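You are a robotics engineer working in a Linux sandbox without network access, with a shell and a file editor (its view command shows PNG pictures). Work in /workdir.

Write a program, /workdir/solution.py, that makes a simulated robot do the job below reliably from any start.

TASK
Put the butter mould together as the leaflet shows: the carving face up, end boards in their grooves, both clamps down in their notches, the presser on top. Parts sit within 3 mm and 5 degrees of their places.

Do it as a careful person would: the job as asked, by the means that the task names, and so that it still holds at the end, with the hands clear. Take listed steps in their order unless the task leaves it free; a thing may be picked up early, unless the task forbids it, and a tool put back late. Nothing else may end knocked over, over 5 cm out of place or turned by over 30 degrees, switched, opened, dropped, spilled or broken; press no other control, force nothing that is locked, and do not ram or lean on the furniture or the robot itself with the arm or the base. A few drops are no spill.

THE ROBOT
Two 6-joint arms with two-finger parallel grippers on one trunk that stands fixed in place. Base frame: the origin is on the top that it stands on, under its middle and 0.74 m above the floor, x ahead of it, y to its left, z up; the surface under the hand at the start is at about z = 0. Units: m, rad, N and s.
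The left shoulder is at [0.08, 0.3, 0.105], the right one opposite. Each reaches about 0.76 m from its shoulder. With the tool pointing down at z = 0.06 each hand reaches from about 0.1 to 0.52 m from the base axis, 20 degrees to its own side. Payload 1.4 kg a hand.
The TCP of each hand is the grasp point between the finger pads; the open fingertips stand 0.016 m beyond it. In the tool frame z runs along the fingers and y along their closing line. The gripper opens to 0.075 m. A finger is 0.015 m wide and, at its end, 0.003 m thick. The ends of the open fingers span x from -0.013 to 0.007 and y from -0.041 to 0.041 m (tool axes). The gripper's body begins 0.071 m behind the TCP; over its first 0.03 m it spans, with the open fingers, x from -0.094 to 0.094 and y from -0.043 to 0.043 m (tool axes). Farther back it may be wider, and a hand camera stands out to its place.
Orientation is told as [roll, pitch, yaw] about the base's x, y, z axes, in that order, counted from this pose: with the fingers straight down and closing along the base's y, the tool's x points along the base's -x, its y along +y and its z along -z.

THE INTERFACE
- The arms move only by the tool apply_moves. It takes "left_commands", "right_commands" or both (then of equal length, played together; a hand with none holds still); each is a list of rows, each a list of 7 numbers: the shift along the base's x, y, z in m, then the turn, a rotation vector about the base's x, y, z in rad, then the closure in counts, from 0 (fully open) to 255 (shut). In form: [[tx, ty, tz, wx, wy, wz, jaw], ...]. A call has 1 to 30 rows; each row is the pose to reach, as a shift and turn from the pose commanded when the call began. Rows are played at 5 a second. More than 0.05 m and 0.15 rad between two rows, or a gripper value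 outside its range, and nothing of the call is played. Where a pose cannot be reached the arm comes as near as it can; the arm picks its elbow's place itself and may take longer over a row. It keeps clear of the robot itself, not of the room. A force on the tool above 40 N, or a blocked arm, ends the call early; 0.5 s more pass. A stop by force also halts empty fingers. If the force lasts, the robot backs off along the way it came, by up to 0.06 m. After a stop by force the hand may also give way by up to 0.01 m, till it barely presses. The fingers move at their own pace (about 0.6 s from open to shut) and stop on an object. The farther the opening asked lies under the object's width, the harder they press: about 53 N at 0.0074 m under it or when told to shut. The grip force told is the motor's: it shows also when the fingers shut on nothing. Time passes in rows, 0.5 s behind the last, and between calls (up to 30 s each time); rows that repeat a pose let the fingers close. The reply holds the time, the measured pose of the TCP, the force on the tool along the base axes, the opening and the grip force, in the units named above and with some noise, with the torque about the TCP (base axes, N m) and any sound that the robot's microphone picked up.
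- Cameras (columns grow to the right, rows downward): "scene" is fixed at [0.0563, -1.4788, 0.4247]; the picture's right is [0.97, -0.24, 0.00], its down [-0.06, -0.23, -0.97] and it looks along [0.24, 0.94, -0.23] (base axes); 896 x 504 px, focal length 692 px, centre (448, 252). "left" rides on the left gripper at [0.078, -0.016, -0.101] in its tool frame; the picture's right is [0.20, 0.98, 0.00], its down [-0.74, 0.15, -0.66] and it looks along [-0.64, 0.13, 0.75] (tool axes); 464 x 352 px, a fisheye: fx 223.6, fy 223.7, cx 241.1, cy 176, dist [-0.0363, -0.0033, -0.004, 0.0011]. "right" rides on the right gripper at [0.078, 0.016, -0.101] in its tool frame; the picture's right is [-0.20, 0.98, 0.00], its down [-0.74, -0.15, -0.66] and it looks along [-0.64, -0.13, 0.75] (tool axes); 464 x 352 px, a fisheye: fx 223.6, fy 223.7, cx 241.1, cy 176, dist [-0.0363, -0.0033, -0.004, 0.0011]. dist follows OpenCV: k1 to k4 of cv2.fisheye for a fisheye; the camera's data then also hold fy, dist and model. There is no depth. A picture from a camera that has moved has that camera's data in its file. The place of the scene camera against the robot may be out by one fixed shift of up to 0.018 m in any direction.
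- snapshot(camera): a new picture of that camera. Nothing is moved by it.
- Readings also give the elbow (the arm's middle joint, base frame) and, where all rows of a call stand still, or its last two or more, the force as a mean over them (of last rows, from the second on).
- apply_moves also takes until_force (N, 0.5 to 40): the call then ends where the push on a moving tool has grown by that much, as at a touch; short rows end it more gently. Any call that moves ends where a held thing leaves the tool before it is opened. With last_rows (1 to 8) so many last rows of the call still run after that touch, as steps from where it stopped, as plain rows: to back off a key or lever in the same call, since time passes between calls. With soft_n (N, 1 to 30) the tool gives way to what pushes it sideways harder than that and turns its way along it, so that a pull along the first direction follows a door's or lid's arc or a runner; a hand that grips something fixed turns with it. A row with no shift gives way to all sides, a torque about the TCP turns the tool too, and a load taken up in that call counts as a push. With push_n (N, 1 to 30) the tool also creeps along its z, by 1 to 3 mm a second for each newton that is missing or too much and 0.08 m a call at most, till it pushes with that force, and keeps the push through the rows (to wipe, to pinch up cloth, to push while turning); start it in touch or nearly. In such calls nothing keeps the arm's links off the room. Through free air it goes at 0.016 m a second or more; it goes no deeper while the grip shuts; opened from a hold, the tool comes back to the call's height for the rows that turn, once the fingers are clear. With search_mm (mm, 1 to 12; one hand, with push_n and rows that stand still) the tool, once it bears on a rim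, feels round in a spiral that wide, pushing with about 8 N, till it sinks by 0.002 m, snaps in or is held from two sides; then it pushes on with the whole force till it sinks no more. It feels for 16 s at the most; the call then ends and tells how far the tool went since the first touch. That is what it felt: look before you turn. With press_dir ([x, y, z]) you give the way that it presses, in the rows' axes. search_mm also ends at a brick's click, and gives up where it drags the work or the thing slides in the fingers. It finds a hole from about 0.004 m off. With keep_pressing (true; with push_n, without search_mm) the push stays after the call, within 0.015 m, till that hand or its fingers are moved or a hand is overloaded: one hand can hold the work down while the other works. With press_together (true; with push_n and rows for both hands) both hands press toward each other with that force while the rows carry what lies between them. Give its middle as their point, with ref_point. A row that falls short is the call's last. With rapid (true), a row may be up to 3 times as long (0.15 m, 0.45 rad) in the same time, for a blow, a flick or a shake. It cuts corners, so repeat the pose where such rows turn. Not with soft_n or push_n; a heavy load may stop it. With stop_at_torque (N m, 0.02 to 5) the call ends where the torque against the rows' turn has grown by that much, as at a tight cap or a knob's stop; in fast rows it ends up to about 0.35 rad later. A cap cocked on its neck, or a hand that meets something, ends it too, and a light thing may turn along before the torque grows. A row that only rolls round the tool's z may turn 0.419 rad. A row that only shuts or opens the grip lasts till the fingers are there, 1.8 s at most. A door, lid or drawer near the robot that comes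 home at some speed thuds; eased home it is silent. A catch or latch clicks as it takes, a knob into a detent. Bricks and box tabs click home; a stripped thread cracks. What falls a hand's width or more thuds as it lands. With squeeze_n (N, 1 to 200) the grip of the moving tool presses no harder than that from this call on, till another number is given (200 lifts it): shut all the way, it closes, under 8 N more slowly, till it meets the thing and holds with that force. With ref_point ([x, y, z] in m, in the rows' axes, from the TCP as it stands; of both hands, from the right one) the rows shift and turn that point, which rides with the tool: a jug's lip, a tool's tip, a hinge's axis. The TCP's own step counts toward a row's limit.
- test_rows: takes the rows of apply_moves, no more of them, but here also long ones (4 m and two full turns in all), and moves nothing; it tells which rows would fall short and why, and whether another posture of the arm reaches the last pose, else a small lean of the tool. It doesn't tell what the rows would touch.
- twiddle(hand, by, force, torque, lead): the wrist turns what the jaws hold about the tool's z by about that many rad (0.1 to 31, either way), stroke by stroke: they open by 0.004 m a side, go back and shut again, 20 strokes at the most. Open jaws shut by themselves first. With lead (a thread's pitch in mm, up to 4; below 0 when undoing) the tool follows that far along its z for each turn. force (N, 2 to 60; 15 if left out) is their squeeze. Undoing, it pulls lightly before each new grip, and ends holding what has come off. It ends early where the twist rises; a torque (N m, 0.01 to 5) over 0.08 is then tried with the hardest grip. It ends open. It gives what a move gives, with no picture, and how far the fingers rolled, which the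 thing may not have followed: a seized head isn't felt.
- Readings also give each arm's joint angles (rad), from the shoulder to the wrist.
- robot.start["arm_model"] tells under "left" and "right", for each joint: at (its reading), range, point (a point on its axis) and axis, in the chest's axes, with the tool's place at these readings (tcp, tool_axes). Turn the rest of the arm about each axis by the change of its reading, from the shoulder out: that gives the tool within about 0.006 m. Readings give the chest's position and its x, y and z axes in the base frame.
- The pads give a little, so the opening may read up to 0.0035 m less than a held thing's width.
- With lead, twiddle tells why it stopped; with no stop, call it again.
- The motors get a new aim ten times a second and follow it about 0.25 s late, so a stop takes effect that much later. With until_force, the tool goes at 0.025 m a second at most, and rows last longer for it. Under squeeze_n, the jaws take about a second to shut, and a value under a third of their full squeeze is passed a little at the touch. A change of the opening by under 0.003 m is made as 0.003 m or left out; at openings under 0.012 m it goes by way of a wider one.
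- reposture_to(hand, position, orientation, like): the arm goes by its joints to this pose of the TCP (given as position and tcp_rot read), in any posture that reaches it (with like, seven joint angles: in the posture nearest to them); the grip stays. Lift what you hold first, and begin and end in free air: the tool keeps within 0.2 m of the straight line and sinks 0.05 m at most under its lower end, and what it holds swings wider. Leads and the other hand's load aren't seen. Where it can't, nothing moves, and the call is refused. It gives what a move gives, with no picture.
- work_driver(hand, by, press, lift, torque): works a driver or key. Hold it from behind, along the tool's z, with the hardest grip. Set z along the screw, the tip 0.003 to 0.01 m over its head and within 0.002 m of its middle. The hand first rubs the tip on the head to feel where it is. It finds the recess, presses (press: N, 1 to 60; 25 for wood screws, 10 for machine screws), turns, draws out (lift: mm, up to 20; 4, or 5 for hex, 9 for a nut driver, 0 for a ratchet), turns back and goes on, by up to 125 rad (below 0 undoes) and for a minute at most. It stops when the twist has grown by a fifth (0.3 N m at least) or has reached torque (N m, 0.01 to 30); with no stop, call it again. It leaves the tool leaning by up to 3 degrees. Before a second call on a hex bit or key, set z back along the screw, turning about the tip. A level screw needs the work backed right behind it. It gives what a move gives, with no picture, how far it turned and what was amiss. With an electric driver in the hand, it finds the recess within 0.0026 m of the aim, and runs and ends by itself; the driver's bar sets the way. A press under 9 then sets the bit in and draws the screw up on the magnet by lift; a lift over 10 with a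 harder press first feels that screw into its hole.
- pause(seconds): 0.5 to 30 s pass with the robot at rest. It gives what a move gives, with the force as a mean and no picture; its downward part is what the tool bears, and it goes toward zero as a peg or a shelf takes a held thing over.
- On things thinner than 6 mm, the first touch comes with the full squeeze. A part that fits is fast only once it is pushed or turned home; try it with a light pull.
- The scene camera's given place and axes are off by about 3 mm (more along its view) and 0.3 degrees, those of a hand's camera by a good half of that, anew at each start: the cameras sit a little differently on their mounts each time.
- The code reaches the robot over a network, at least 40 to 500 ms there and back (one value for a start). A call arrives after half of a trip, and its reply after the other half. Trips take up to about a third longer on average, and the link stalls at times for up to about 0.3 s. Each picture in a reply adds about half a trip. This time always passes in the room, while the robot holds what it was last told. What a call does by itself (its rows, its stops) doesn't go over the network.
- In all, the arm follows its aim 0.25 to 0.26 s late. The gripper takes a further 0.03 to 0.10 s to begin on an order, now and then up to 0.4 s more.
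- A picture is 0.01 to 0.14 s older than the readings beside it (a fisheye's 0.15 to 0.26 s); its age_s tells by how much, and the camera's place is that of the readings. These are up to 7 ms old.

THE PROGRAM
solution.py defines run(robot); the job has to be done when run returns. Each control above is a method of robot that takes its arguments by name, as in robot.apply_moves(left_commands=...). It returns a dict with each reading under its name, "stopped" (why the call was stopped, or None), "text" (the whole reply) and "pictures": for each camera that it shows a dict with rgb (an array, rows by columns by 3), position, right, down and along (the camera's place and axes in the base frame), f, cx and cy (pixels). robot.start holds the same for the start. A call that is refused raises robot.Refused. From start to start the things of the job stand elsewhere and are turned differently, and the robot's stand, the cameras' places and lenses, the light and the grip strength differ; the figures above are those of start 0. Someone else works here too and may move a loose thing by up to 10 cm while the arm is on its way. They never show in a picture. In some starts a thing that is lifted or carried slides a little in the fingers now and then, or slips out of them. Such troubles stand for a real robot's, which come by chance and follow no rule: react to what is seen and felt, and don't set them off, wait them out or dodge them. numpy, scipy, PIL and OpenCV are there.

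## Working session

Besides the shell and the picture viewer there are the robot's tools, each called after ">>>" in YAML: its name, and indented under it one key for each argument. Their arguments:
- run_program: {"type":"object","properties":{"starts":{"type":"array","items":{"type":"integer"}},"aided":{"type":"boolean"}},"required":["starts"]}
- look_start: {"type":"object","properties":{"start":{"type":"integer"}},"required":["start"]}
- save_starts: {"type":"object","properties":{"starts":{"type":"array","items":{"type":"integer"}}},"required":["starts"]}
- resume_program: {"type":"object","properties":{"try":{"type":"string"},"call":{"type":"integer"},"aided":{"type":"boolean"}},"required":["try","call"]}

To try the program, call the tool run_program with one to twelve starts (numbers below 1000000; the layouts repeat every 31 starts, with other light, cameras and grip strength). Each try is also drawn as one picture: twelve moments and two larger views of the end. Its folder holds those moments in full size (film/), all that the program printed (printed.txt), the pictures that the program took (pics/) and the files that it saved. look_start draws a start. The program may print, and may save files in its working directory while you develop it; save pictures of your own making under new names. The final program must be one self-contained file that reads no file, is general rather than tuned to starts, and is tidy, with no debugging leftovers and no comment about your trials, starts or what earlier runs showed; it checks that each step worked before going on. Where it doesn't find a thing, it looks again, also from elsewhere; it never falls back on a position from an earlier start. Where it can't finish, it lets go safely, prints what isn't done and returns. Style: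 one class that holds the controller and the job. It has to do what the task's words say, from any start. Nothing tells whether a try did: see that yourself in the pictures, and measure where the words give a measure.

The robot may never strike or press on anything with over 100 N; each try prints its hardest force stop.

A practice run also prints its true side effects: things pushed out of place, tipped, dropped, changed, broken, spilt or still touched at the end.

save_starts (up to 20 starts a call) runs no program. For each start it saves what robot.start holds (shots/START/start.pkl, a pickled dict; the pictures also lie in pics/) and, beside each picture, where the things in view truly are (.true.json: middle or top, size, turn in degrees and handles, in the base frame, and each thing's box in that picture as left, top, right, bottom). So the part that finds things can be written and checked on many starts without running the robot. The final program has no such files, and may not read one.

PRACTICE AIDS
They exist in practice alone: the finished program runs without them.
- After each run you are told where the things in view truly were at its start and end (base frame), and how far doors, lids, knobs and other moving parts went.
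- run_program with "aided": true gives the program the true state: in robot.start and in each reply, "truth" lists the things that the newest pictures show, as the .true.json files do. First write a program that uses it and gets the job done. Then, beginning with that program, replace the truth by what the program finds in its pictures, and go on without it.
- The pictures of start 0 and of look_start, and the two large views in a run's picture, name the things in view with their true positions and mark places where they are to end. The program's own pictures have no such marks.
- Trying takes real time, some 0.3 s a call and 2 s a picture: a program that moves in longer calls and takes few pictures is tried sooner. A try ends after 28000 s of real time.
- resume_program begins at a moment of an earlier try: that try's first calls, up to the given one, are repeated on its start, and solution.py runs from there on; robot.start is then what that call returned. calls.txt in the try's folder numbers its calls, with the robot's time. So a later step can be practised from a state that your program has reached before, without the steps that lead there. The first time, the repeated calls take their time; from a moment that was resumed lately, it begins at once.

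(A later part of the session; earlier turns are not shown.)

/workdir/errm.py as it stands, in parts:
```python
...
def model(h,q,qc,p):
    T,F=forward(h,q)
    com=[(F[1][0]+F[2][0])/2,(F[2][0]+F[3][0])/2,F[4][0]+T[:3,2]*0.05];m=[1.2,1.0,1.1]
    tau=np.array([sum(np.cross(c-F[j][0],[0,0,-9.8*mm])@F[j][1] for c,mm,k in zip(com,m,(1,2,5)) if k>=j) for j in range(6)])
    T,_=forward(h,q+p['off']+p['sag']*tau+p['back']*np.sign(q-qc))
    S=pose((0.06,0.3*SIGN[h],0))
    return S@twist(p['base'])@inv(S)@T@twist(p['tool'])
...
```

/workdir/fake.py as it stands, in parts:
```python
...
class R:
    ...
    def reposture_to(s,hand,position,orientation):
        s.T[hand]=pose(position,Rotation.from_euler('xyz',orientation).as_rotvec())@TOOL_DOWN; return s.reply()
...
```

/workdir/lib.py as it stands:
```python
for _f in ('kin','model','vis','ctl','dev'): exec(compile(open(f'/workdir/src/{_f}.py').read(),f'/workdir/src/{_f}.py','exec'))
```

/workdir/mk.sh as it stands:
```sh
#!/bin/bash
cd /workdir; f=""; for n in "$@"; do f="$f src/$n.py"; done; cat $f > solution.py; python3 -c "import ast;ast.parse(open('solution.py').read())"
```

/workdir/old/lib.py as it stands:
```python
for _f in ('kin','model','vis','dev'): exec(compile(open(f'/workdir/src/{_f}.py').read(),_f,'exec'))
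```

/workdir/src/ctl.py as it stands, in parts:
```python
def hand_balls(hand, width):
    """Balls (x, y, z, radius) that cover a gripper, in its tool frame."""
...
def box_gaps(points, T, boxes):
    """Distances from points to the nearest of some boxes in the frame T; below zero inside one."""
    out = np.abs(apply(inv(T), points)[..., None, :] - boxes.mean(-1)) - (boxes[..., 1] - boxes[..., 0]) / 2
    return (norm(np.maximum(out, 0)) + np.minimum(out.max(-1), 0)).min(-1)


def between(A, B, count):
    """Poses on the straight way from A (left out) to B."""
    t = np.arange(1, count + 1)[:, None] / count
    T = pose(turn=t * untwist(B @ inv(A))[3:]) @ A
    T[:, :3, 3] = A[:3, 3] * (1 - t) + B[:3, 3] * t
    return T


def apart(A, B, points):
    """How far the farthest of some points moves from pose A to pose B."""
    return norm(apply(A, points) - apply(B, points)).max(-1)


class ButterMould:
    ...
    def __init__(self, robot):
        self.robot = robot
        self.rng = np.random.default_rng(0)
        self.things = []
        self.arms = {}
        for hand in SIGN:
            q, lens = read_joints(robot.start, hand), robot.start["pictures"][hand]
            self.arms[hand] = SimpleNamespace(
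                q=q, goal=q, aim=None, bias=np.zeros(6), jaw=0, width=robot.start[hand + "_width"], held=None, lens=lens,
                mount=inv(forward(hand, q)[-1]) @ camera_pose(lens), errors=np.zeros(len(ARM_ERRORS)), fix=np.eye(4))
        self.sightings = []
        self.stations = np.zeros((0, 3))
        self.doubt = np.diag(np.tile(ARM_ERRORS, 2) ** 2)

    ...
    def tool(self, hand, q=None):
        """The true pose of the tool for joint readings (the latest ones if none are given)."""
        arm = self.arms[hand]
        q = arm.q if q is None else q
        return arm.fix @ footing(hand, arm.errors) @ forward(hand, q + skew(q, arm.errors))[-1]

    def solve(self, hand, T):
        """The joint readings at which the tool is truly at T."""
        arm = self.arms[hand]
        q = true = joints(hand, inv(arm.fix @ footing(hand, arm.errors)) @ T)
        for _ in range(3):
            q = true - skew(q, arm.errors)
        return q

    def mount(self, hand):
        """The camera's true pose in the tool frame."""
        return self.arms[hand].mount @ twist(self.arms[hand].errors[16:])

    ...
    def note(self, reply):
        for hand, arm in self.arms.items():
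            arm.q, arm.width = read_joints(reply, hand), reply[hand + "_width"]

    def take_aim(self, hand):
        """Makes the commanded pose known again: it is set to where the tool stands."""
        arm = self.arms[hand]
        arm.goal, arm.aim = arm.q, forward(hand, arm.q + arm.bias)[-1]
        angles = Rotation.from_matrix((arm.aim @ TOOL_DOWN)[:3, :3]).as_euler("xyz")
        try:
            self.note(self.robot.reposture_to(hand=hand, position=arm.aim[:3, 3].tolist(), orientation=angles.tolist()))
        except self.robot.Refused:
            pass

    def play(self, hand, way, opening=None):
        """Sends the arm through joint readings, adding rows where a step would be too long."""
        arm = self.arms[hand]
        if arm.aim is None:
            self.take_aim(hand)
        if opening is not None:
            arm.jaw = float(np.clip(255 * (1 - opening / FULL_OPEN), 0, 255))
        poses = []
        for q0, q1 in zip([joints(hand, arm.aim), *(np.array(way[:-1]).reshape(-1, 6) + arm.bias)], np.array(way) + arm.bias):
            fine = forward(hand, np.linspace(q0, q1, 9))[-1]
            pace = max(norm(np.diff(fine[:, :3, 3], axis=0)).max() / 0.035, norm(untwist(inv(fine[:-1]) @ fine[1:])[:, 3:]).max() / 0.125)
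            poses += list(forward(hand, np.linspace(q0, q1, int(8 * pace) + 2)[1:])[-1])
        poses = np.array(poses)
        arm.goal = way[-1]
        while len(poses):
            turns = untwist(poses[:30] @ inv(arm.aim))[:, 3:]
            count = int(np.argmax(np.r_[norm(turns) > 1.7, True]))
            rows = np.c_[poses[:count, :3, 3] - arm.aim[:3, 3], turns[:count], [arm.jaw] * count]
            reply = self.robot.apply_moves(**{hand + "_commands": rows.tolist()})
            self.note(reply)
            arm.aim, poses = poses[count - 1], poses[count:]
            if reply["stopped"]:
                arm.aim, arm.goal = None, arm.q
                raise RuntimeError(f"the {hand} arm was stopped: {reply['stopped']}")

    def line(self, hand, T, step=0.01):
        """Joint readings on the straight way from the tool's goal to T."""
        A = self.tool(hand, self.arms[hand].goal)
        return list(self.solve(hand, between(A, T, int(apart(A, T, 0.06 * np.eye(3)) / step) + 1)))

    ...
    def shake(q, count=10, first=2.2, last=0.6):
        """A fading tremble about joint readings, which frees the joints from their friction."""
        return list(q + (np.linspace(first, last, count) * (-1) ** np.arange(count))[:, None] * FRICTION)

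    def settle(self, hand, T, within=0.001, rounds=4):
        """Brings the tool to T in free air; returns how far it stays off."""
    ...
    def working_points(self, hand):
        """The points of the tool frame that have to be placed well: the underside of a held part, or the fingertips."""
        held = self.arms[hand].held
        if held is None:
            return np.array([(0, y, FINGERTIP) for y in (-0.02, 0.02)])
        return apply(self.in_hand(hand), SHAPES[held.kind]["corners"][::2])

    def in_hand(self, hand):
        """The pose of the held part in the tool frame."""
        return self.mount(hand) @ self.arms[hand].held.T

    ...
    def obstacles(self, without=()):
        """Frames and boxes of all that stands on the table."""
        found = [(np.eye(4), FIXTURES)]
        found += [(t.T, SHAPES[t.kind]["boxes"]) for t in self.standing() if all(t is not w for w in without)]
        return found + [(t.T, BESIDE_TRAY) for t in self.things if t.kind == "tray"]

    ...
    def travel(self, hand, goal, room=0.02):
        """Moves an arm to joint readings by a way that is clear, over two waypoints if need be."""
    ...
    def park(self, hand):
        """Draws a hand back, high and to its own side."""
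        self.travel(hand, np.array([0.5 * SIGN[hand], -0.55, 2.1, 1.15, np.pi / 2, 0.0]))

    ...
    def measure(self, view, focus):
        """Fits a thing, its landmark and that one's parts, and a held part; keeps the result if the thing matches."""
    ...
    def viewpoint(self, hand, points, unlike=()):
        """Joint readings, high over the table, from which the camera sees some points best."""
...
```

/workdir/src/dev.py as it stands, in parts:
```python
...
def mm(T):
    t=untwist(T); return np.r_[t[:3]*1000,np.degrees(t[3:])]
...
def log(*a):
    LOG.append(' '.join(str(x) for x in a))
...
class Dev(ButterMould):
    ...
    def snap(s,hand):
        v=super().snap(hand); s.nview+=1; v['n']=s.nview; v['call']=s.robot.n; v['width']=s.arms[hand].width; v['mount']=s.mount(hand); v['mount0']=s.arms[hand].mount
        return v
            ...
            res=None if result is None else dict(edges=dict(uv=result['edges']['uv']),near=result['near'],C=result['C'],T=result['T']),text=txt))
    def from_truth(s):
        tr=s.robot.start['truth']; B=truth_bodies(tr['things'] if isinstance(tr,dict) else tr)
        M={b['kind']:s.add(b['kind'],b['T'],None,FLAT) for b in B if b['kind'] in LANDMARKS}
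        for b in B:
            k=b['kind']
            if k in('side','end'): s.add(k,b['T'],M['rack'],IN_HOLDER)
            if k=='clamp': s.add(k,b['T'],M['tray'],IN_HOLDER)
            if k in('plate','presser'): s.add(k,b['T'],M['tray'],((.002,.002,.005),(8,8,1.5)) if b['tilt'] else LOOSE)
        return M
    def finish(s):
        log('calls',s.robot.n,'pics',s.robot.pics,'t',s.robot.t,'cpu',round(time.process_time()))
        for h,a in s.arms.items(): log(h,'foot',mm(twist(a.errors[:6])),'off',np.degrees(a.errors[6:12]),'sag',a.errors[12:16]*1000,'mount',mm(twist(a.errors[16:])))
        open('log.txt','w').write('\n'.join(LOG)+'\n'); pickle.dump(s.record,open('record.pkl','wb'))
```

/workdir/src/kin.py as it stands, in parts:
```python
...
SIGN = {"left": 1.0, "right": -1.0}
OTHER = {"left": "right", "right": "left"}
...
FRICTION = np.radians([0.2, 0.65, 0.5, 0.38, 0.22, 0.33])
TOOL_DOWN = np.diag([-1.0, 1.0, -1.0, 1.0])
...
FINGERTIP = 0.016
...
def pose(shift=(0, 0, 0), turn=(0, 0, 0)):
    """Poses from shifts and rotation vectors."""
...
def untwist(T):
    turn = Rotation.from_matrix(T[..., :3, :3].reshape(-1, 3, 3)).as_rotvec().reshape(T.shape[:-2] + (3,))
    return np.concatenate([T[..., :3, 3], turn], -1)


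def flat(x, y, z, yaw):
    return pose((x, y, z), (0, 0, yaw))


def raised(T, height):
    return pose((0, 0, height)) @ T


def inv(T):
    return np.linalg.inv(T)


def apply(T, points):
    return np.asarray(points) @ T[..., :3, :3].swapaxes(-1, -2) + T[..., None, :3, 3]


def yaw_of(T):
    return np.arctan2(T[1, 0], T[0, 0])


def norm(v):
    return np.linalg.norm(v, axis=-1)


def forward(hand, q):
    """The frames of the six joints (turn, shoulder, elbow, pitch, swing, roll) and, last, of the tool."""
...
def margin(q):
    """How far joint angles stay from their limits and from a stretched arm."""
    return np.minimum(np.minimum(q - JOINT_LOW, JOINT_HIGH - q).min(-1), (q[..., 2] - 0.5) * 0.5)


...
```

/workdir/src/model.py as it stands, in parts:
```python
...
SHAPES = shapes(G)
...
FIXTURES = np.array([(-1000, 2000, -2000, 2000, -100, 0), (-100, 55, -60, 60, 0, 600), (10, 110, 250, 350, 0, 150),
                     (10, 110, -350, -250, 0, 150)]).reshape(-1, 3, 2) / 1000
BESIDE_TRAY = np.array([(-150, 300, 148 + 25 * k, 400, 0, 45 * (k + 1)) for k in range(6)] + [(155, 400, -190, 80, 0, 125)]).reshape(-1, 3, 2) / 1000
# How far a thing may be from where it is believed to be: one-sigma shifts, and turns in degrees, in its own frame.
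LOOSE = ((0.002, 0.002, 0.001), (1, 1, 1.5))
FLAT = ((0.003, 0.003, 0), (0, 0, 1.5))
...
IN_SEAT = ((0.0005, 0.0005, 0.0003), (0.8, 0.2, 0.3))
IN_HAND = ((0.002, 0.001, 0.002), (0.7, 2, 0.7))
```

View /workdir/v/a.png

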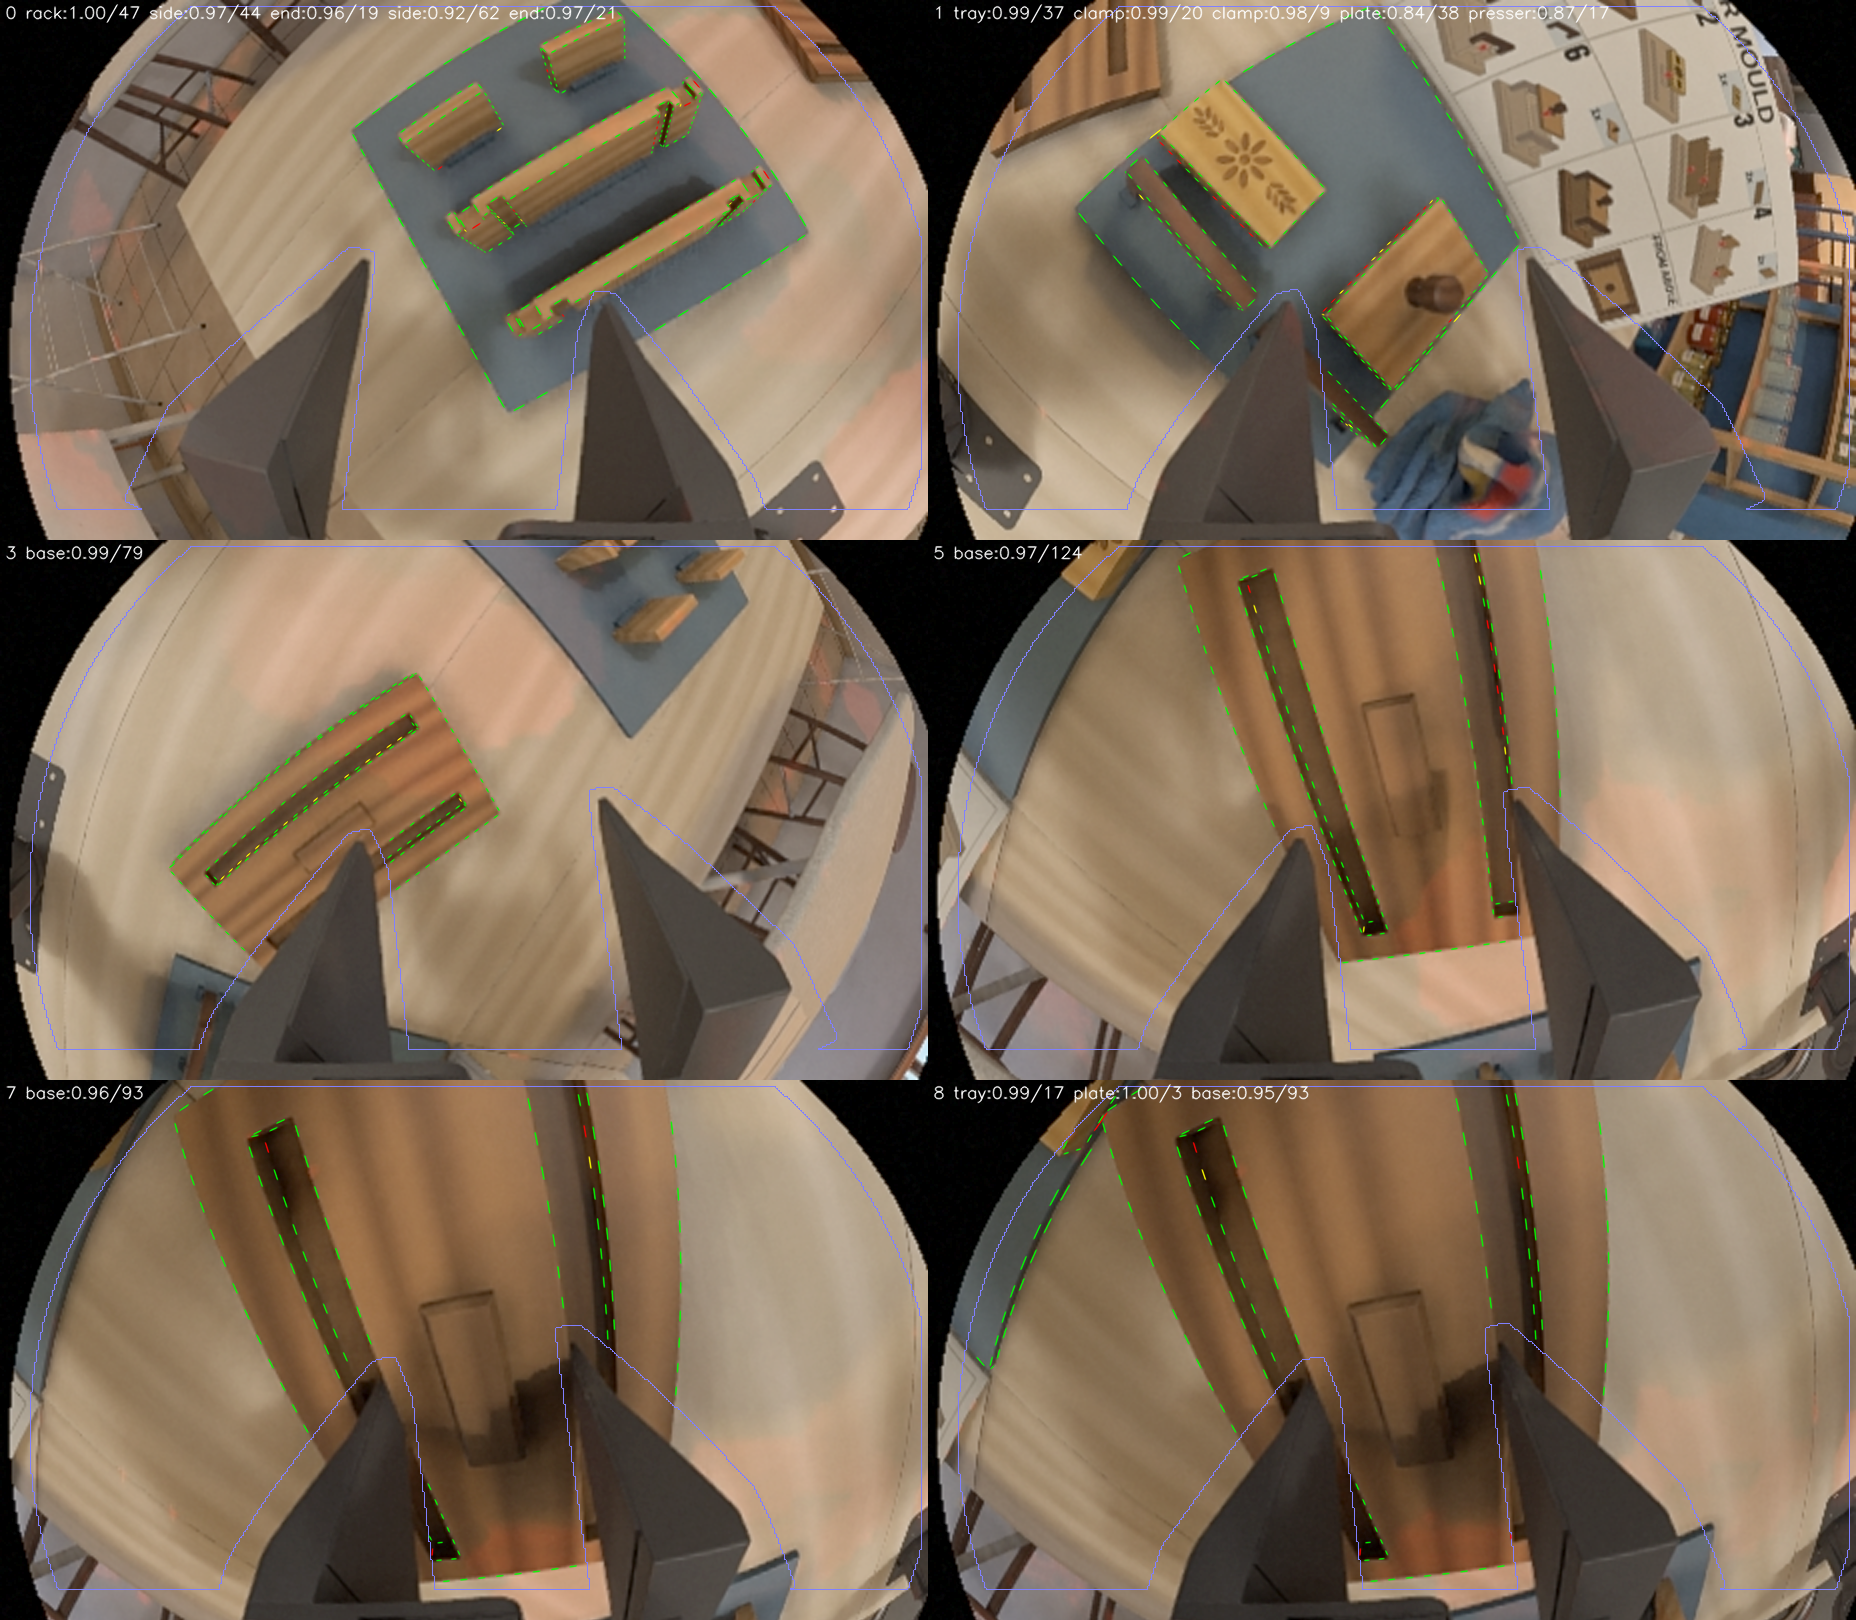

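```bash
cd /workdir && python3 -c "
exec(open('lib.py').read())
R=pickle.load(open('runs/007_start1/record.pkl','rb'))
for i in (7,8):
    r=R[i]
    for (k,T0,sl,held),T in zip(r['things'],r['res']['T']):
        if k=='base': G=r['view']['mount']@(T if held else inv(r['res']['C'])@T); print(i,mm(inv(G)@TOOL_DOWN))
"; cat runs/007_start1/calls.txt | tail -12
```

```text
7 [-0.21 -0.21 27.73  0.29  0.    0.15]
8 [-0.33  0.07 27.7   0.34 -0.03  0.2 ]
17 33.7 s apply_moves
18 33.9 s snapshot
19 38.0 s apply_moves
20 41.1 s apply_moves
21 44.2 s apply_moves
22 44.5 s snapshot
23 47.9 s apply_moves
24 49.5 s apply_moves
25 49.7 s snapshot
26 51.3 s apply_moves
27 51.5 s snapshot
28 54.4 s apply_moves
```

View /workdir/runs/007_start1/film.png

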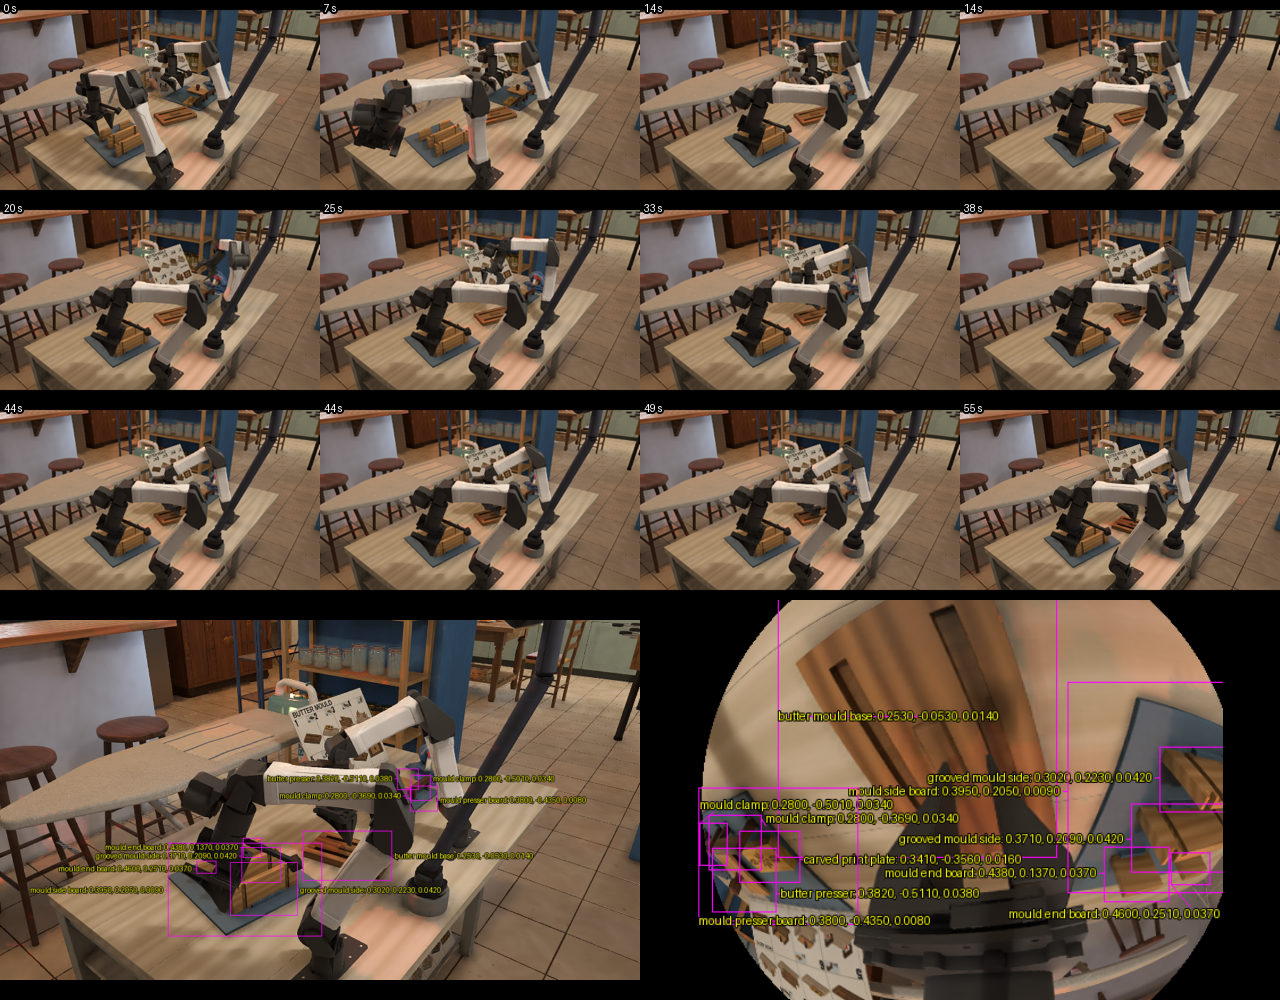

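```bash
cd /workdir && python3 - <<'EOF'
s=open('src/ctl.py').read()
a=s.index('    def take_aim'); b=s.index('    def play')
s=s[:a]+s[b:]
s=s.replace('''        if arm.aim is None:
            self.take_aim(hand)
''','')
s=s.replace("arm.aim, arm.goal = None, arm.q","arm.aim, arm.goal = forward(hand, arm.q)[-1], arm.q")
s=s.replace("aim=None, bias","aim=forward(hand, q)[-1], bias")
s=s.replace('''    def play(self''','''    def take_over(self, hand):
        """Commands an arm to where it stands, so that its commanded pose is known."""
        aim = self.arms[hand].aim
        angles = Rotation.from_matrix((aim @ TOOL_DOWN)[:3, :3]).as_euler("xyz")
        self.note(self.robot.reposture_to(hand=hand, position=aim[:3, 3].tolist(), orientation=angles.tolist()))

    def play(self''')
s=s.replace("np.array([0.5 * SIGN[hand], -0.55, 2.1, 1.15, np.pi / 2, 0.0])","np.array([0.6 * SIGN[hand], -0.5, 1.9, 1.1, np.pi / 2, 0.0])")
open('src/ctl.py','w').write(s)
s=open('src/model.py').read()
s+='''
# Per part: height of its top, how deep the fingertips go, width gripped, openings to come and to leave with,
# and how far above its seat it first meets the mould.
PARTS = dict(
    base=SimpleNamespace(top=0.020, depth=0.008, width=0.055, come=0.066, leave=0.065, entry=0.0),
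    plate=SimpleNamespace(top=0.016, depth=0.013, width=0.055, come=0.069, leave=0.069, entry=0.008),
    side=SimpleNamespace(top=0.068, depth=0.030, width=0.013, come=0.036, leave=0.030, entry=0.010),
    end=SimpleNamespace(top=0.058, depth=0.026, width=0.010, come=0.034, leave=0.028, entry=0.058),
    clamp=SimpleNamespace(top=0.052, depth=0.015, width=0.012, come=0.034, leave=0.019, entry=0.040),
    presser=SimpleNamespace(top=0.060, depth=0.026, width=0.027, come=0.055, leave=0.055, entry=0.012))
# The leaflet's steps: each part and its places in the base's frame.
STEPS = (("plate", [flat(0, 0, 0.020, 0)]),
         ("side", [flat(0, -0.0345, 0.010, 0), flat(0, 0.0345, 0.010, np.pi)]),
         ("end", [flat(x, 0, 0.020, np.pi / 2) for x in (0.0602, -0.0602)]),
         ("clamp", [flat(x, 0, 0.038, np.pi / 2) for x in (0.07825, -0.07825)]),
         ("presser", [flat(0, 0, 0.066, 0)]))
HALF_TURN = flat(0, 0, 0, np.pi)
'''
open('src/model.py','w').write(s)
EOF
cat > src/job.py <<'EOF'

    # ---- choosing grips

    def kind(self, kind):
        return [t for t in self.things if t.kind == kind]

    @staticmethod
    def top_grips(kind):
        """Tool poses in a part's frame that hold it from above across its thickness, and what speaks against each."""
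        part = PARTS[kind]
        yaws = np.radians(np.arange(0, 360, 30) if kind == "presser" else (0, 180))
        shifts = dict(plate=(0, -0.015, 0.015, -0.03, 0.03), side=(0, -0.025, 0.025), clamp=(0, -0.015, 0.015)).get(kind, (0,))
        yaw, tilt, shift = np.array(list(product(yaws, np.radians(np.arange(-30, 41, 5)), shifts))).T
        zero = np.zeros(len(yaw))
        grips = pose(np.c_[shift, zero, zero + part.top - part.depth], np.c_[zero, zero, yaw]) @ pose(turn=np.c_[zero, -tilt, zero])
        grips = grips @ TOOL_DOWN @ pose((0, 0, -FINGERTIP))
        body = hand_balls("left", part.width)[-8:]
        free = (box_gaps(apply(grips, body[:, :3]), np.eye(4), SHAPES[kind]["boxes"]) - body[:, 3]).min(1) > 0.005
        return grips[free], (0.15 * np.abs(tilt) + 2.5 * np.abs(shift))[free]

    def reach(self, hand, T, rise):
        """The joint margin of an arm at tool poses and some way above them."""
        return np.minimum(margin(self.solve(hand, T)), margin(self.solve(hand, raised(T, rise))))

    def room(self, hand, T, opening, without=()):
        """The clearance of an empty gripper at tool poses and on its way down to them."""
        balls = hand_balls(hand, opening)
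        centres = apply(T, balls[:, :3])
        return np.min([(box_gaps(centres + (0, 0, up), frame, boxes) - balls[:, 3]).min(-1)
                       for frame, boxes in self.obstacles(without) for up in (0, 0.012)], 0)

    def choose(self, thing, seat):
        """The best way to bring a thing to a seat in the base's frame: its worth, the hand, the grip and the seat."""
        part, base = PARTS[thing.kind], self.kind("base")[0]
        grips, cost = self.top_grips(thing.kind)
        ways = []
        for hand in SIGN:
            take = np.minimum(self.reach(hand, thing.T @ grips, part.depth + 0.015), 0.25)
            tight = np.minimum(self.room(hand, thing.T @ grips, part.width + 0.008, [thing]) - 0.002, 0)
            for S in [seat] + [seat @ HALF_TURN] * (thing.kind != "side"):
                worth = np.minimum(take, self.reach(hand, base.T @ S @ grips, part.entry + 0.015)) - cost + 40 * tight
                ways.append(SimpleNamespace(worth=worth.max(), hand=hand, grip=grips[worth.argmax()], seat=S, thing=thing))
        return max(ways, key=lambda way: way.worth)

    def best_spots(self):
        """Poses for the base, clear of other things, ranked by how well each part can be brought there."""
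        base = self.kind("base")[0]
        x, y, yaw = np.array(list(product(np.arange(0.19, 0.32, 0.02), np.arange(-0.12, 0.2, 0.02), np.radians(np.arange(-90, 90, 15))))).T
        spots = pose(np.c_[x, y, 0 * x], np.c_[0 * x, 0 * x, yaw])
        spots = spots[self.base_room(spots) > 0.02]
        worths = []
        for kind, seats in STEPS:
            part, (grips, cost) = PARTS[kind], self.top_grips(kind)
            grips, cost = grips[cost < 0.1][::2], cost[cost < 0.1][::2]
            things = [t for t in self.kind(kind) if not t.seated]
            take = {hand: [np.minimum(self.reach(hand, t.T @ grips, part.depth + 0.015), 0.25) for t in things] for hand in SIGN}
            table = np.full((len(things), len(seats), len(spots)), -1.0)
            for (j, seat), hand in product(enumerate(seats), SIGN):
                if not things or np.max(take[hand]) < 0:
                    continue
                for S in [seat] + [seat @ HALF_TURN] * (kind != "side"):
                    put = self.reach(hand, (spots @ S)[:, None] @ grips, part.entry + 0.015)
                    for i in range(len(things)):
                        table[i, j] = np.maximum(table[i, j], (np.minimum(take[hand][i], put) - cost).max(1))
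            if len(things) == 2:
                worths += list(np.where(table[0, 0] + table[1, 1] > table[0, 1] + table[1, 0], table[[0, 1], [0, 1]], table[[0, 1], [1, 0]]))
            elif things:
                worths.append(table[0].max(0))
        worth = np.log(np.maximum(worths, -0.05) + 0.08).sum(0)
        return spots[np.argsort(-worth)]

    def base_room(self, T):
        """The clearance of the base, seen from above, if it lay at these poses."""
        base = self.kind("base")[0]
        rim = SHAPES["base"]["skin"]
        rim = apply(T, rim[rim[:, 2] < 0.001] + (0, 0, 0.006))
        near = [(frame, boxes) for frame, boxes in self.obstacles([base])[1:]] + [(np.eye(4), FIXTURES[1:])]
        return np.min([box_gaps(rim, frame, boxes).min(-1) for frame, boxes in near], 0)

    # ---- taking hold

    def look(self, hand, thing):
        if not self.measure(self.snap(hand), thing):
            raise RuntimeError(f"the {thing.kind} is not where it was")

    def take(self, hand, thing, grip, opening):
        """Grips a thing where it is seen just before."""
        arm, part = self.arms[hand], PARTS[thing.kind]
        self.play(hand, [arm.goal], opening)
        self.travel(hand, self.solve(hand, raised(thing.T @ grip, part.depth + 0.015)))
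        for _ in range(3):
            self.look(hand, thing)
            above = raised(thing.T @ grip, part.depth + 0.015)
            if apart(self.tool(hand), above, self.working_points(hand)) < 0.012:
                break
            self.travel(hand, self.solve(hand, above))
        T = thing.T @ grip
        q = self.solve(hand, T)
        way = self.line(hand, raised(T, part.depth + 0.004)) + self.shake(self.solve(hand, raised(T, part.depth + 0.004)), 6, 2, 1)
        down = self.solve(hand, between(raised(T, part.depth + 0.004), T, 6))
        self.play(hand, way + list(down + FRICTION * 1.2 * (-1) ** np.arange(6)[:, None]) + self.shake(q, 6, 1.6) + [q])
        self.trace("at grip", hand, T)
        if norm((self.tool(hand) - T)[:3, 3]) > 0.005:
            self.play(hand, self.line(hand, above))
            raise RuntimeError(f"the fingers met something on their way to the {thing.kind}")
        self.play(hand, [q] * 4, 0)
        self.trace("gripped", hand, T)
        if abs(arm.width - part.width + 0.001) > 0.004:
            self.play(hand, [q] * 2, opening)
            self.play(hand, self.line(hand, above))
            raise RuntimeError(f"the fingers did not close on the {thing.kind}")
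        held = inv(self.tool(hand)) @ thing.T
        held[1, 3] -= (held @ grip)[1, 3]
        if thing.home is not None:
            thing.home.touched = True
        thing.T, thing.home, thing.slack, thing.seated, arm.held = inv(self.mount(hand)) @ held, None, IN_HAND, False, thing

    def let_go(self, hand, home, slack):
        """Opens the hand and draws it up and away from the part."""
        arm = self.arms[hand]
        thing, part = arm.held, PARTS[arm.held.kind]
        thing.T, thing.home, thing.slack, thing.touched = self.tool(hand) @ self.in_hand(hand), home, slack, True
        arm.held, arm.bias, T = None, np.zeros(6), self.tool(hand)
        self.play(hand, [arm.q] * 3, part.leave)
        self.play(hand, self.line(hand, raised(T, part.depth + 0.018)) + [self.solve(hand, raised(T, part.depth + 0.018))])

    # ---- the steps

    def bring_base(self):
        """Slides the base, with the fingertips in its slots, to where both hands can work on it."""
        base = self.kind("base")[0]
        grips, cost = self.top_grips("base")
        here = self.base_room(base.T)
        ways = []
        for rank, spot in enumerate(self.best_spots()[:40]):
            for goal, detour in product((spot, spot @ HALF_TURN), range(12)):
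                if abs(untwist(inv(base.T) @ goal)[5]) > 2.2:
                    continue
                middle = between(base.T, goal, 2)[0]
                if detour:
                    middle = pose(self.rng.normal(size=3) * (0.03, 0.04, 0)) @ middle @ flat(0, 0, 0, self.rng.normal() * 0.4)
                path = np.r_[between(base.T, middle, 8), between(middle, goal, 8)]
                if self.base_room(path).min() > min(0.01, here - 0.001):
                    for hand in SIGN:
                        worth = np.minimum(margin(self.solve(hand, np.r_[base.T[None], path][:, None] @ grips)).min(0), 0.25) - cost
                        ways.append((worth.max() - 0.002 * rank, hand, grips[worth.argmax()], path))
                    break
            if ways and max(way[0] for way in ways) > 0.15:
                break
        if not ways:
            raise RuntimeError("there is no room to move the base")
        _, hand, grip, path = max(ways, key=lambda way: way[0])
        self.trace(f"base to {untwist(path[-1])} with {hand} worth {_}")
        self.park(OTHER[hand])
        self.take(hand, base, grip, PARTS["base"].come)
        goal = self.solve(hand, path[-1] @ grip)
        self.play(hand, list(self.solve(hand, path @ grip)) + self.shake(goal, 6) + [goal])
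        self.trace("slid", hand, path[-1] @ grip)
        self.let_go(hand, None, ((0.004, 0.004, 0), (0, 0, 2)))
        base.T = flat(*base.T[:2, 3], 0, yaw_of(base.T))
        self.look(hand, base)
        base.slack = FLAT

    def seat_pose(self, thing, seat):
        """Where a part is to go in the room; end boards and clamps go by where the sides truly stand."""
        base = self.kind("base")[0]
        if thing.kind in ("end", "clamp"):
            tops = []
            for side in self.kind("side"):
                S = inv(base.T) @ side.T
                tops.append(apply(S, [(seat[0, 3] * np.sign(S[0, 0]), 0, 0.068)])[0])
            across, middle = tops[0] - tops[1], np.mean(tops, 0)
            across = across * np.sign(across @ seat[:3, 0])
            seat = flat(middle[0], middle[1], seat[2, 3], np.arctan2(across[1], across[0]))
        return base.T @ seat

    def put(self, hand, seat):
        """Lowers the held part into its seat."""
        arm, base = self.arms[hand], self.kind("base")[0]
        thing, part = arm.held, PARTS[arm.held.kind]

        def at(height, aside=0.0):
            return raised(self.seat_pose(thing, seat) @ pose((0, -aside, 0)), height) @ inv(self.in_hand(hand))

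        def height():
            return (self.tool(hand) @ self.in_hand(hand) - self.seat_pose(thing, seat))[2, 3]

        def sink(start, end, rows, amplitude=1.4):
            q = self.solve(hand, between(at(start), at(end), rows))
            self.play(hand, list(q + FRICTION * amplitude * (-1) ** np.arange(rows)[:, None]) + self.shake(q[-1], 4, amplitude) + [q[-1]])
            self.trace(f"sunk to {end}", hand, at(0))

        aside = 0.005 * (thing.kind == "side")
        self.travel(hand, self.solve(hand, at(part.entry + 0.02 + 4 * aside, aside)))
        self.look(hand, base)
        if aside:
            self.play(hand, self.line(hand, at(part.entry + 0.008, aside), 0.005))
        for _ in range(6):
            off = self.settle(hand, at(part.entry + 0.004), 0.0008, 3)
            self.look(hand, base)
            self.trace(f"hover {off * 1000:.1f}", hand, at(0))
            base.touched = True
            sink(part.entry + 0.004, max(part.entry - 0.007, -0.003), 14)
            if height() < part.entry - 0.003:
                break
        else:
            raise RuntimeError(f"the {thing.kind} does not enter")
        for _ in range(4):
            sink(height(), -0.004, int(height() / 0.003) + 5)
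            if height() < 0.0015:
                break
        else:
            raise RuntimeError(f"the {thing.kind} does not go home")
        self.let_go(hand, base, IN_SEAT)
        thing.T, thing.seated = self.seat_pose(thing, seat), True
        self.look(hand, thing)
        self.trace(f"seated {thing.kind} {untwist(inv(base.T @ seat) @ thing.T) * np.r_[[1000] * 3, [57.3] * 3]}")

    def assemble(self):
        for kind, seats in STEPS:
            seats = list(seats)
            while seats:
                things = [t for t in self.kind(kind) if not t.seated]
                table = [[self.choose(t, seat) for seat in seats] for t in things]
                n = len(seats)
                k = max(range(n), key=lambda k: min(table[i][(i + k) % n].worth for i in range(n)))
                i = min(range(n), key=lambda i: norm(things[i].T[:2, 3] - (0.06, 0.3 * SIGN[table[i][(i + k) % n].hand])))
                way = table[i][(i + k) % n]
                self.trace(f"== {kind} {way.hand} worth {way.worth:.2f} grip {untwist(way.grip @ TOOL_DOWN)}")
                self.park(OTHER[way.hand])
                self.take(way.hand, way.thing, way.grip, PARTS[kind].come)
                self.play(way.hand, self.line(way.hand, raised(self.tool(way.hand, self.arms[way.hand].goal), 0.028), 0.007))
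                self.put(way.hand, way.seat)
                seats.pop((i + k) % n)

    def trace(self, text, hand=None, T=None):
        pass
EOF
python3 - <<'EOF'
s=open('/workdir/src/dev.py').read()
s=s.replace('''    def from_truth(s):''','''    def trace(s,text,hand=None,T=None):
        if hand is None: return log(text,'@',s.robot.n)
        a=s.arms[hand]; G=s.in_hand(hand) if a.held is not None else np.eye(4)
        r=s.robot.last
        log(' ',text,'@',s.robot.n,mm(inv(T@G)@s.tool(hand)@G),'w',a.width,'F',r.get(hand+'_force'),'bias',np.degrees(a.bias),'grip',r.get(hand+'_grip_force'))
    def from_truth(s):''')
open('/workdir/src/dev.py','w').write(s)
s=open('/workdir/src/ctl.py').read()
s=s.replace('''        self.travel(hand, np.array([0.6 * SIGN[hand], -0.5, 1.9, 1.1, np.pi / 2, 0.0]))''','''        rest = np.array([0.6 * SIGN[hand], -0.5, 1.9, 1.1, np.pi / 2, 0.0])
        if np.abs(self.arms[hand].goal - rest).max() > 0.01:
            self.travel(hand, rest)''')
open('/workdir/src/ctl.py','w').write(s)
EOF
cat > src/exp5.py <<'EOF'
def disc(x,y,r=0.2):
    return np.array([(x+a,y+b,0) for a in np.linspace(-r,r,7) for b in np.linspace(-r,r,7) if np.hypot(a,b)<1.1*r])
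def run(robot):
    s=Dev(robot)
    try:
        M=s.from_truth()
        for hand in SIGN: s.take_over(hand)
        for hand,spots in (('left',[(0.37,0.55),(0.33,0.22)]),('right',[(0.33,-0.44),(0.28,-0.13)])):
            for xy in spots:
                s.travel(hand,s.viewpoint(hand,disc(*xy)))
                v=s.snap(hand)
                for m in sorted(M.values(),key=lambda m:norm(m.T[:2,3]-xy)):
                    if norm(m.T[:2,3]-xy)<0.33: s.measure(v,m)
            if hand=='left': s.park(hand)
        s.bring_base()
        s.assemble()
        for h in SIGN: s.park(h)
    except Exception: log(traceback.format_exc()); print(traceback.format_exc()[-300:])
    s.finish()
EOF
sed -i "s/'ctl','dev'/'ctl+job','dev'/; s/open(f'\/workdir\/src\/{_f}.py').read()/''.join(open(f'\/workdir\/src\/{_g}.py').read() for _g in _f.split('+'))/" lib.py; cat lib.py
./mk.sh kin model vis ctl job dev exp5
cat > plantest.py <<'EOF'
exec(open('lib.py').read())
import sys
class R:
    Refused=Exception
    def __init__(s,n):
        s.start=pickle.load(open(f'/workdir/shots/{n}/start.pkl','rb')); s.start['truth']=json.load(open(f'/workdir/shots/{n}/pics/000_scene.true.json'))['things']
for n in range(int(sys.argv[1]),int(sys.argv[2])):
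    s=Dev(R(n)); M=s.from_truth(); t=time.time()
    if len(s.things)<11: print(n,'missing',len(s.things)); continue
    sp=s.best_spots(); M['base'].T=sp[0]; o=[]
    for kind,seats in STEPS:
        th=s.kind(kind); tab=np.array([[s.choose(t_,S).worth for S in seats] for t_ in th])
        o.append((kind,float(max(np.diag(tab).min(),np.diag(tab[::-1]).min()).round(2))))
    print(n,mm(sp[0])[[0,1,5]],o,round(time.time()-t,1),flush=True)
EOF
python3 plantest.py 0 16 > /tmp/a.txt 2>&1 & python3 plantest.py 16 31 > /tmp/b.txt 2>&1; wait; cat /tmp/a.txt /tmp/b.txt
```

```text
for _f in ('kin','model','vis','ctl+job','dev'): exec(compile(''.join(open(f'/workdir/src/{_g}.py').read() for _g in _f.split('+')),f'/workdir/src/{_f}.py','exec'))
0 [210.   0. -30.] [('plate', 0.25), ('side', 0.25), ('end', 0.19), ('clamp', 0.22), ('presser', 0.22)] 1.8
1 [210.   0. -30.] [('plate', 0.25), ('side', 0.25), ('end', 0.17), ('clamp', 0.22), ('presser', 0.22)] 1.8
2 [210. -20.  15.] [('plate', 0.25), ('side', 0.25), ('end', 0.21), ('clamp', 0.2), ('presser', 0.22)] 1.9
3 [190.  20.   0.] [('plate', 0.25), ('side', 0.25), ('end', 0.22), ('clamp', 0.21), ('presser', 0.22)] 1.9
4 [190.  80.  15.] [('plate', -0.55), ('side', 0.22), ('end', 0.16), ('clamp', 0.16), ('presser', 0.21)] 1.7
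5 [190. -40.   0.] [('plate', 0.25), ('side', 0.25), ('end', 0.21), ('clamp', 0.21), ('presser', 0.22)] 1.7
6 [210.   0.  15.] [('plate', 0.25), ('side', 0.22), ('end', 0.22), ('clamp', 0.2), ('presser', 0.22)] 1.8
7 [210. -20.  15.] [('plate', 0.21), ('side', 0.25), ('end', 0.21), ('clamp', 0.2), ('presser', 0.22)] 1.7
8 [190.   0.   0.] [('plate', 0.12), ('side', 0.25), ('end', 0.21), ('clamp', 0.21), ('presser', 0.22)] 1.6
9 [190. 120. -15.] [('plate', 0.23), ('side', 0.14), ('end', 0.09), ('clamp', 0.16), ('presser', 0.2)] 1.7
10 [190.  60.  15.] [('plate', 0.25), ('side', 0.23), ('end', 0.2), ('clamp', 0.2), ('presser', 0.21)] 1.8
11 [210.   0.  15.] [('plate', 0.22), ('side', 0.25), ('end', 0.22), ('clamp', 0.2), ('presser', 0.22)] 1.8
12 [210.   0. -30.] [('plate', 0.25), ('side', 0.25), ('end', 0.18), ('clamp', 0.22), ('presser', 0.22)] 1.8
13 [210.   0.  15.] [('plate', 0.25), ('side', 0.25), ('end', 0.22), ('clamp', 0.2), ('presser', 0.22)] 1.8
14 [210.   0. -30.] [('plate', 0.25), ('side', 0.25), ('end', 0.18), ('clamp', 0.22), ('presser', 0.21)] 1.9
15 [210.   0.  15.] [('plate', 0.25), ('side', 0.22), ('end', 0.17), ('clamp', 0.2), ('presser', 0.22)] 2.1
16 [190.  20.   0.] [('plate', 0.09), ('side', 0.25), ('end', 0.22), ('clamp', 0.21), ('presser', 0.22)] 1.8
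17 [190.  20.   0.] [('plate', 0.25), ('side', 0.25), ('end', 0.22), ('clamp', 0.21), ('presser', 0.21)] 1.8
18 [210.   0. -30.] [('plate', 0.22), ('side', 0.25), ('end', 0.16), ('clamp', 0.22), ('presser', 0.22)] 1.9
19 [190.  20.   0.] [('plate', 0.2), ('side', 0.17), ('end', 0.22), ('clamp', 0.21), ('presser', 0.22)] 1.8
20 [190.  80.  15.] [('plate', 0.25), ('side', 0.23), ('end', 0.2), ('clamp', 0.16), ('presser', 0.21)] 1.7
21 [210.   0. -30.] [('plate', 0.07), ('side', 0.25), ('end', 0.19), ('clamp', 0.22), ('presser', 0.22)] 1.8
22 [190. -40.   0.] [('plate', 0.25), ('side', 0.25), ('end', 0.21), ('clamp', 0.21), ('presser', 0.22)] 1.7
23 [210.  20.  15.] [('plate', 0.25), ('side', 0.25), ('end', 0.21), ('clamp', 0.2), ('presser', 0.22)] 1.9
24 [210.  20.  15.] [('plate', 0.25), ('side', 0.24), ('end', 0.21), ('clamp', 0.2), ('presser', 0.22)] 1.7
25 [190.  20.   0.] [('plate', 0.25), ('side', 0.25), ('end', 0.21), ('clamp', 0.21), ('presser', 0.22)] 1.9
26 [190.  80.  15.] [('plate', 0.23), ('side', 0.22), ('end', 0.17), ('clamp', 0.16), ('presser', 0.21)] 1.7
27 [210.   0. -30.] [('plate', 0.25), ('side', 0.23), ('end', 0.19), ('clamp', 0.22), ('presser', 0.22)] 1.8
28 [190. -40.   0.] [('plate', 0.18), ('side', 0.25), ('end', 0.21), ('clamp', 0.21), ('presser', 0.22)] 1.8
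29 [190. 100.  30.] [('plate', 0.24), ('side', 0.22), ('end', 0.17), ('clamp', 0.16), ('presser', 0.2)] 1.8
30 [190. 160.  15.] [('plate', 0.05), ('side', 0.14), ('end', -0.0), ('clamp', 0.16), ('presser', 0.18)] 1.7
```

```bash
cd /workdir && python3 - <<'EOF'
s=open('src/model.py').read()
s=s.replace("+ [(155, 400, -190, 80, 0, 125)]).reshape","\n                       + [(165 + 25 * k, 400, -190, 80, 0, 42 * (k + 1)) for k in range(3)]).reshape").replace("for k in range(6)] \n","for k in range(6)]\n")
open('src/model.py','w').write(s)
EOF
./mk.sh kin model vis ctl job dev exp5; python3 plantest.py 4 5
```

```text
4 [190.  80.  15.] [('plate', 0.25), ('side', 0.22), ('end', 0.16), ('clamp', 0.21), ('presser', 0.21)] 2.0
```

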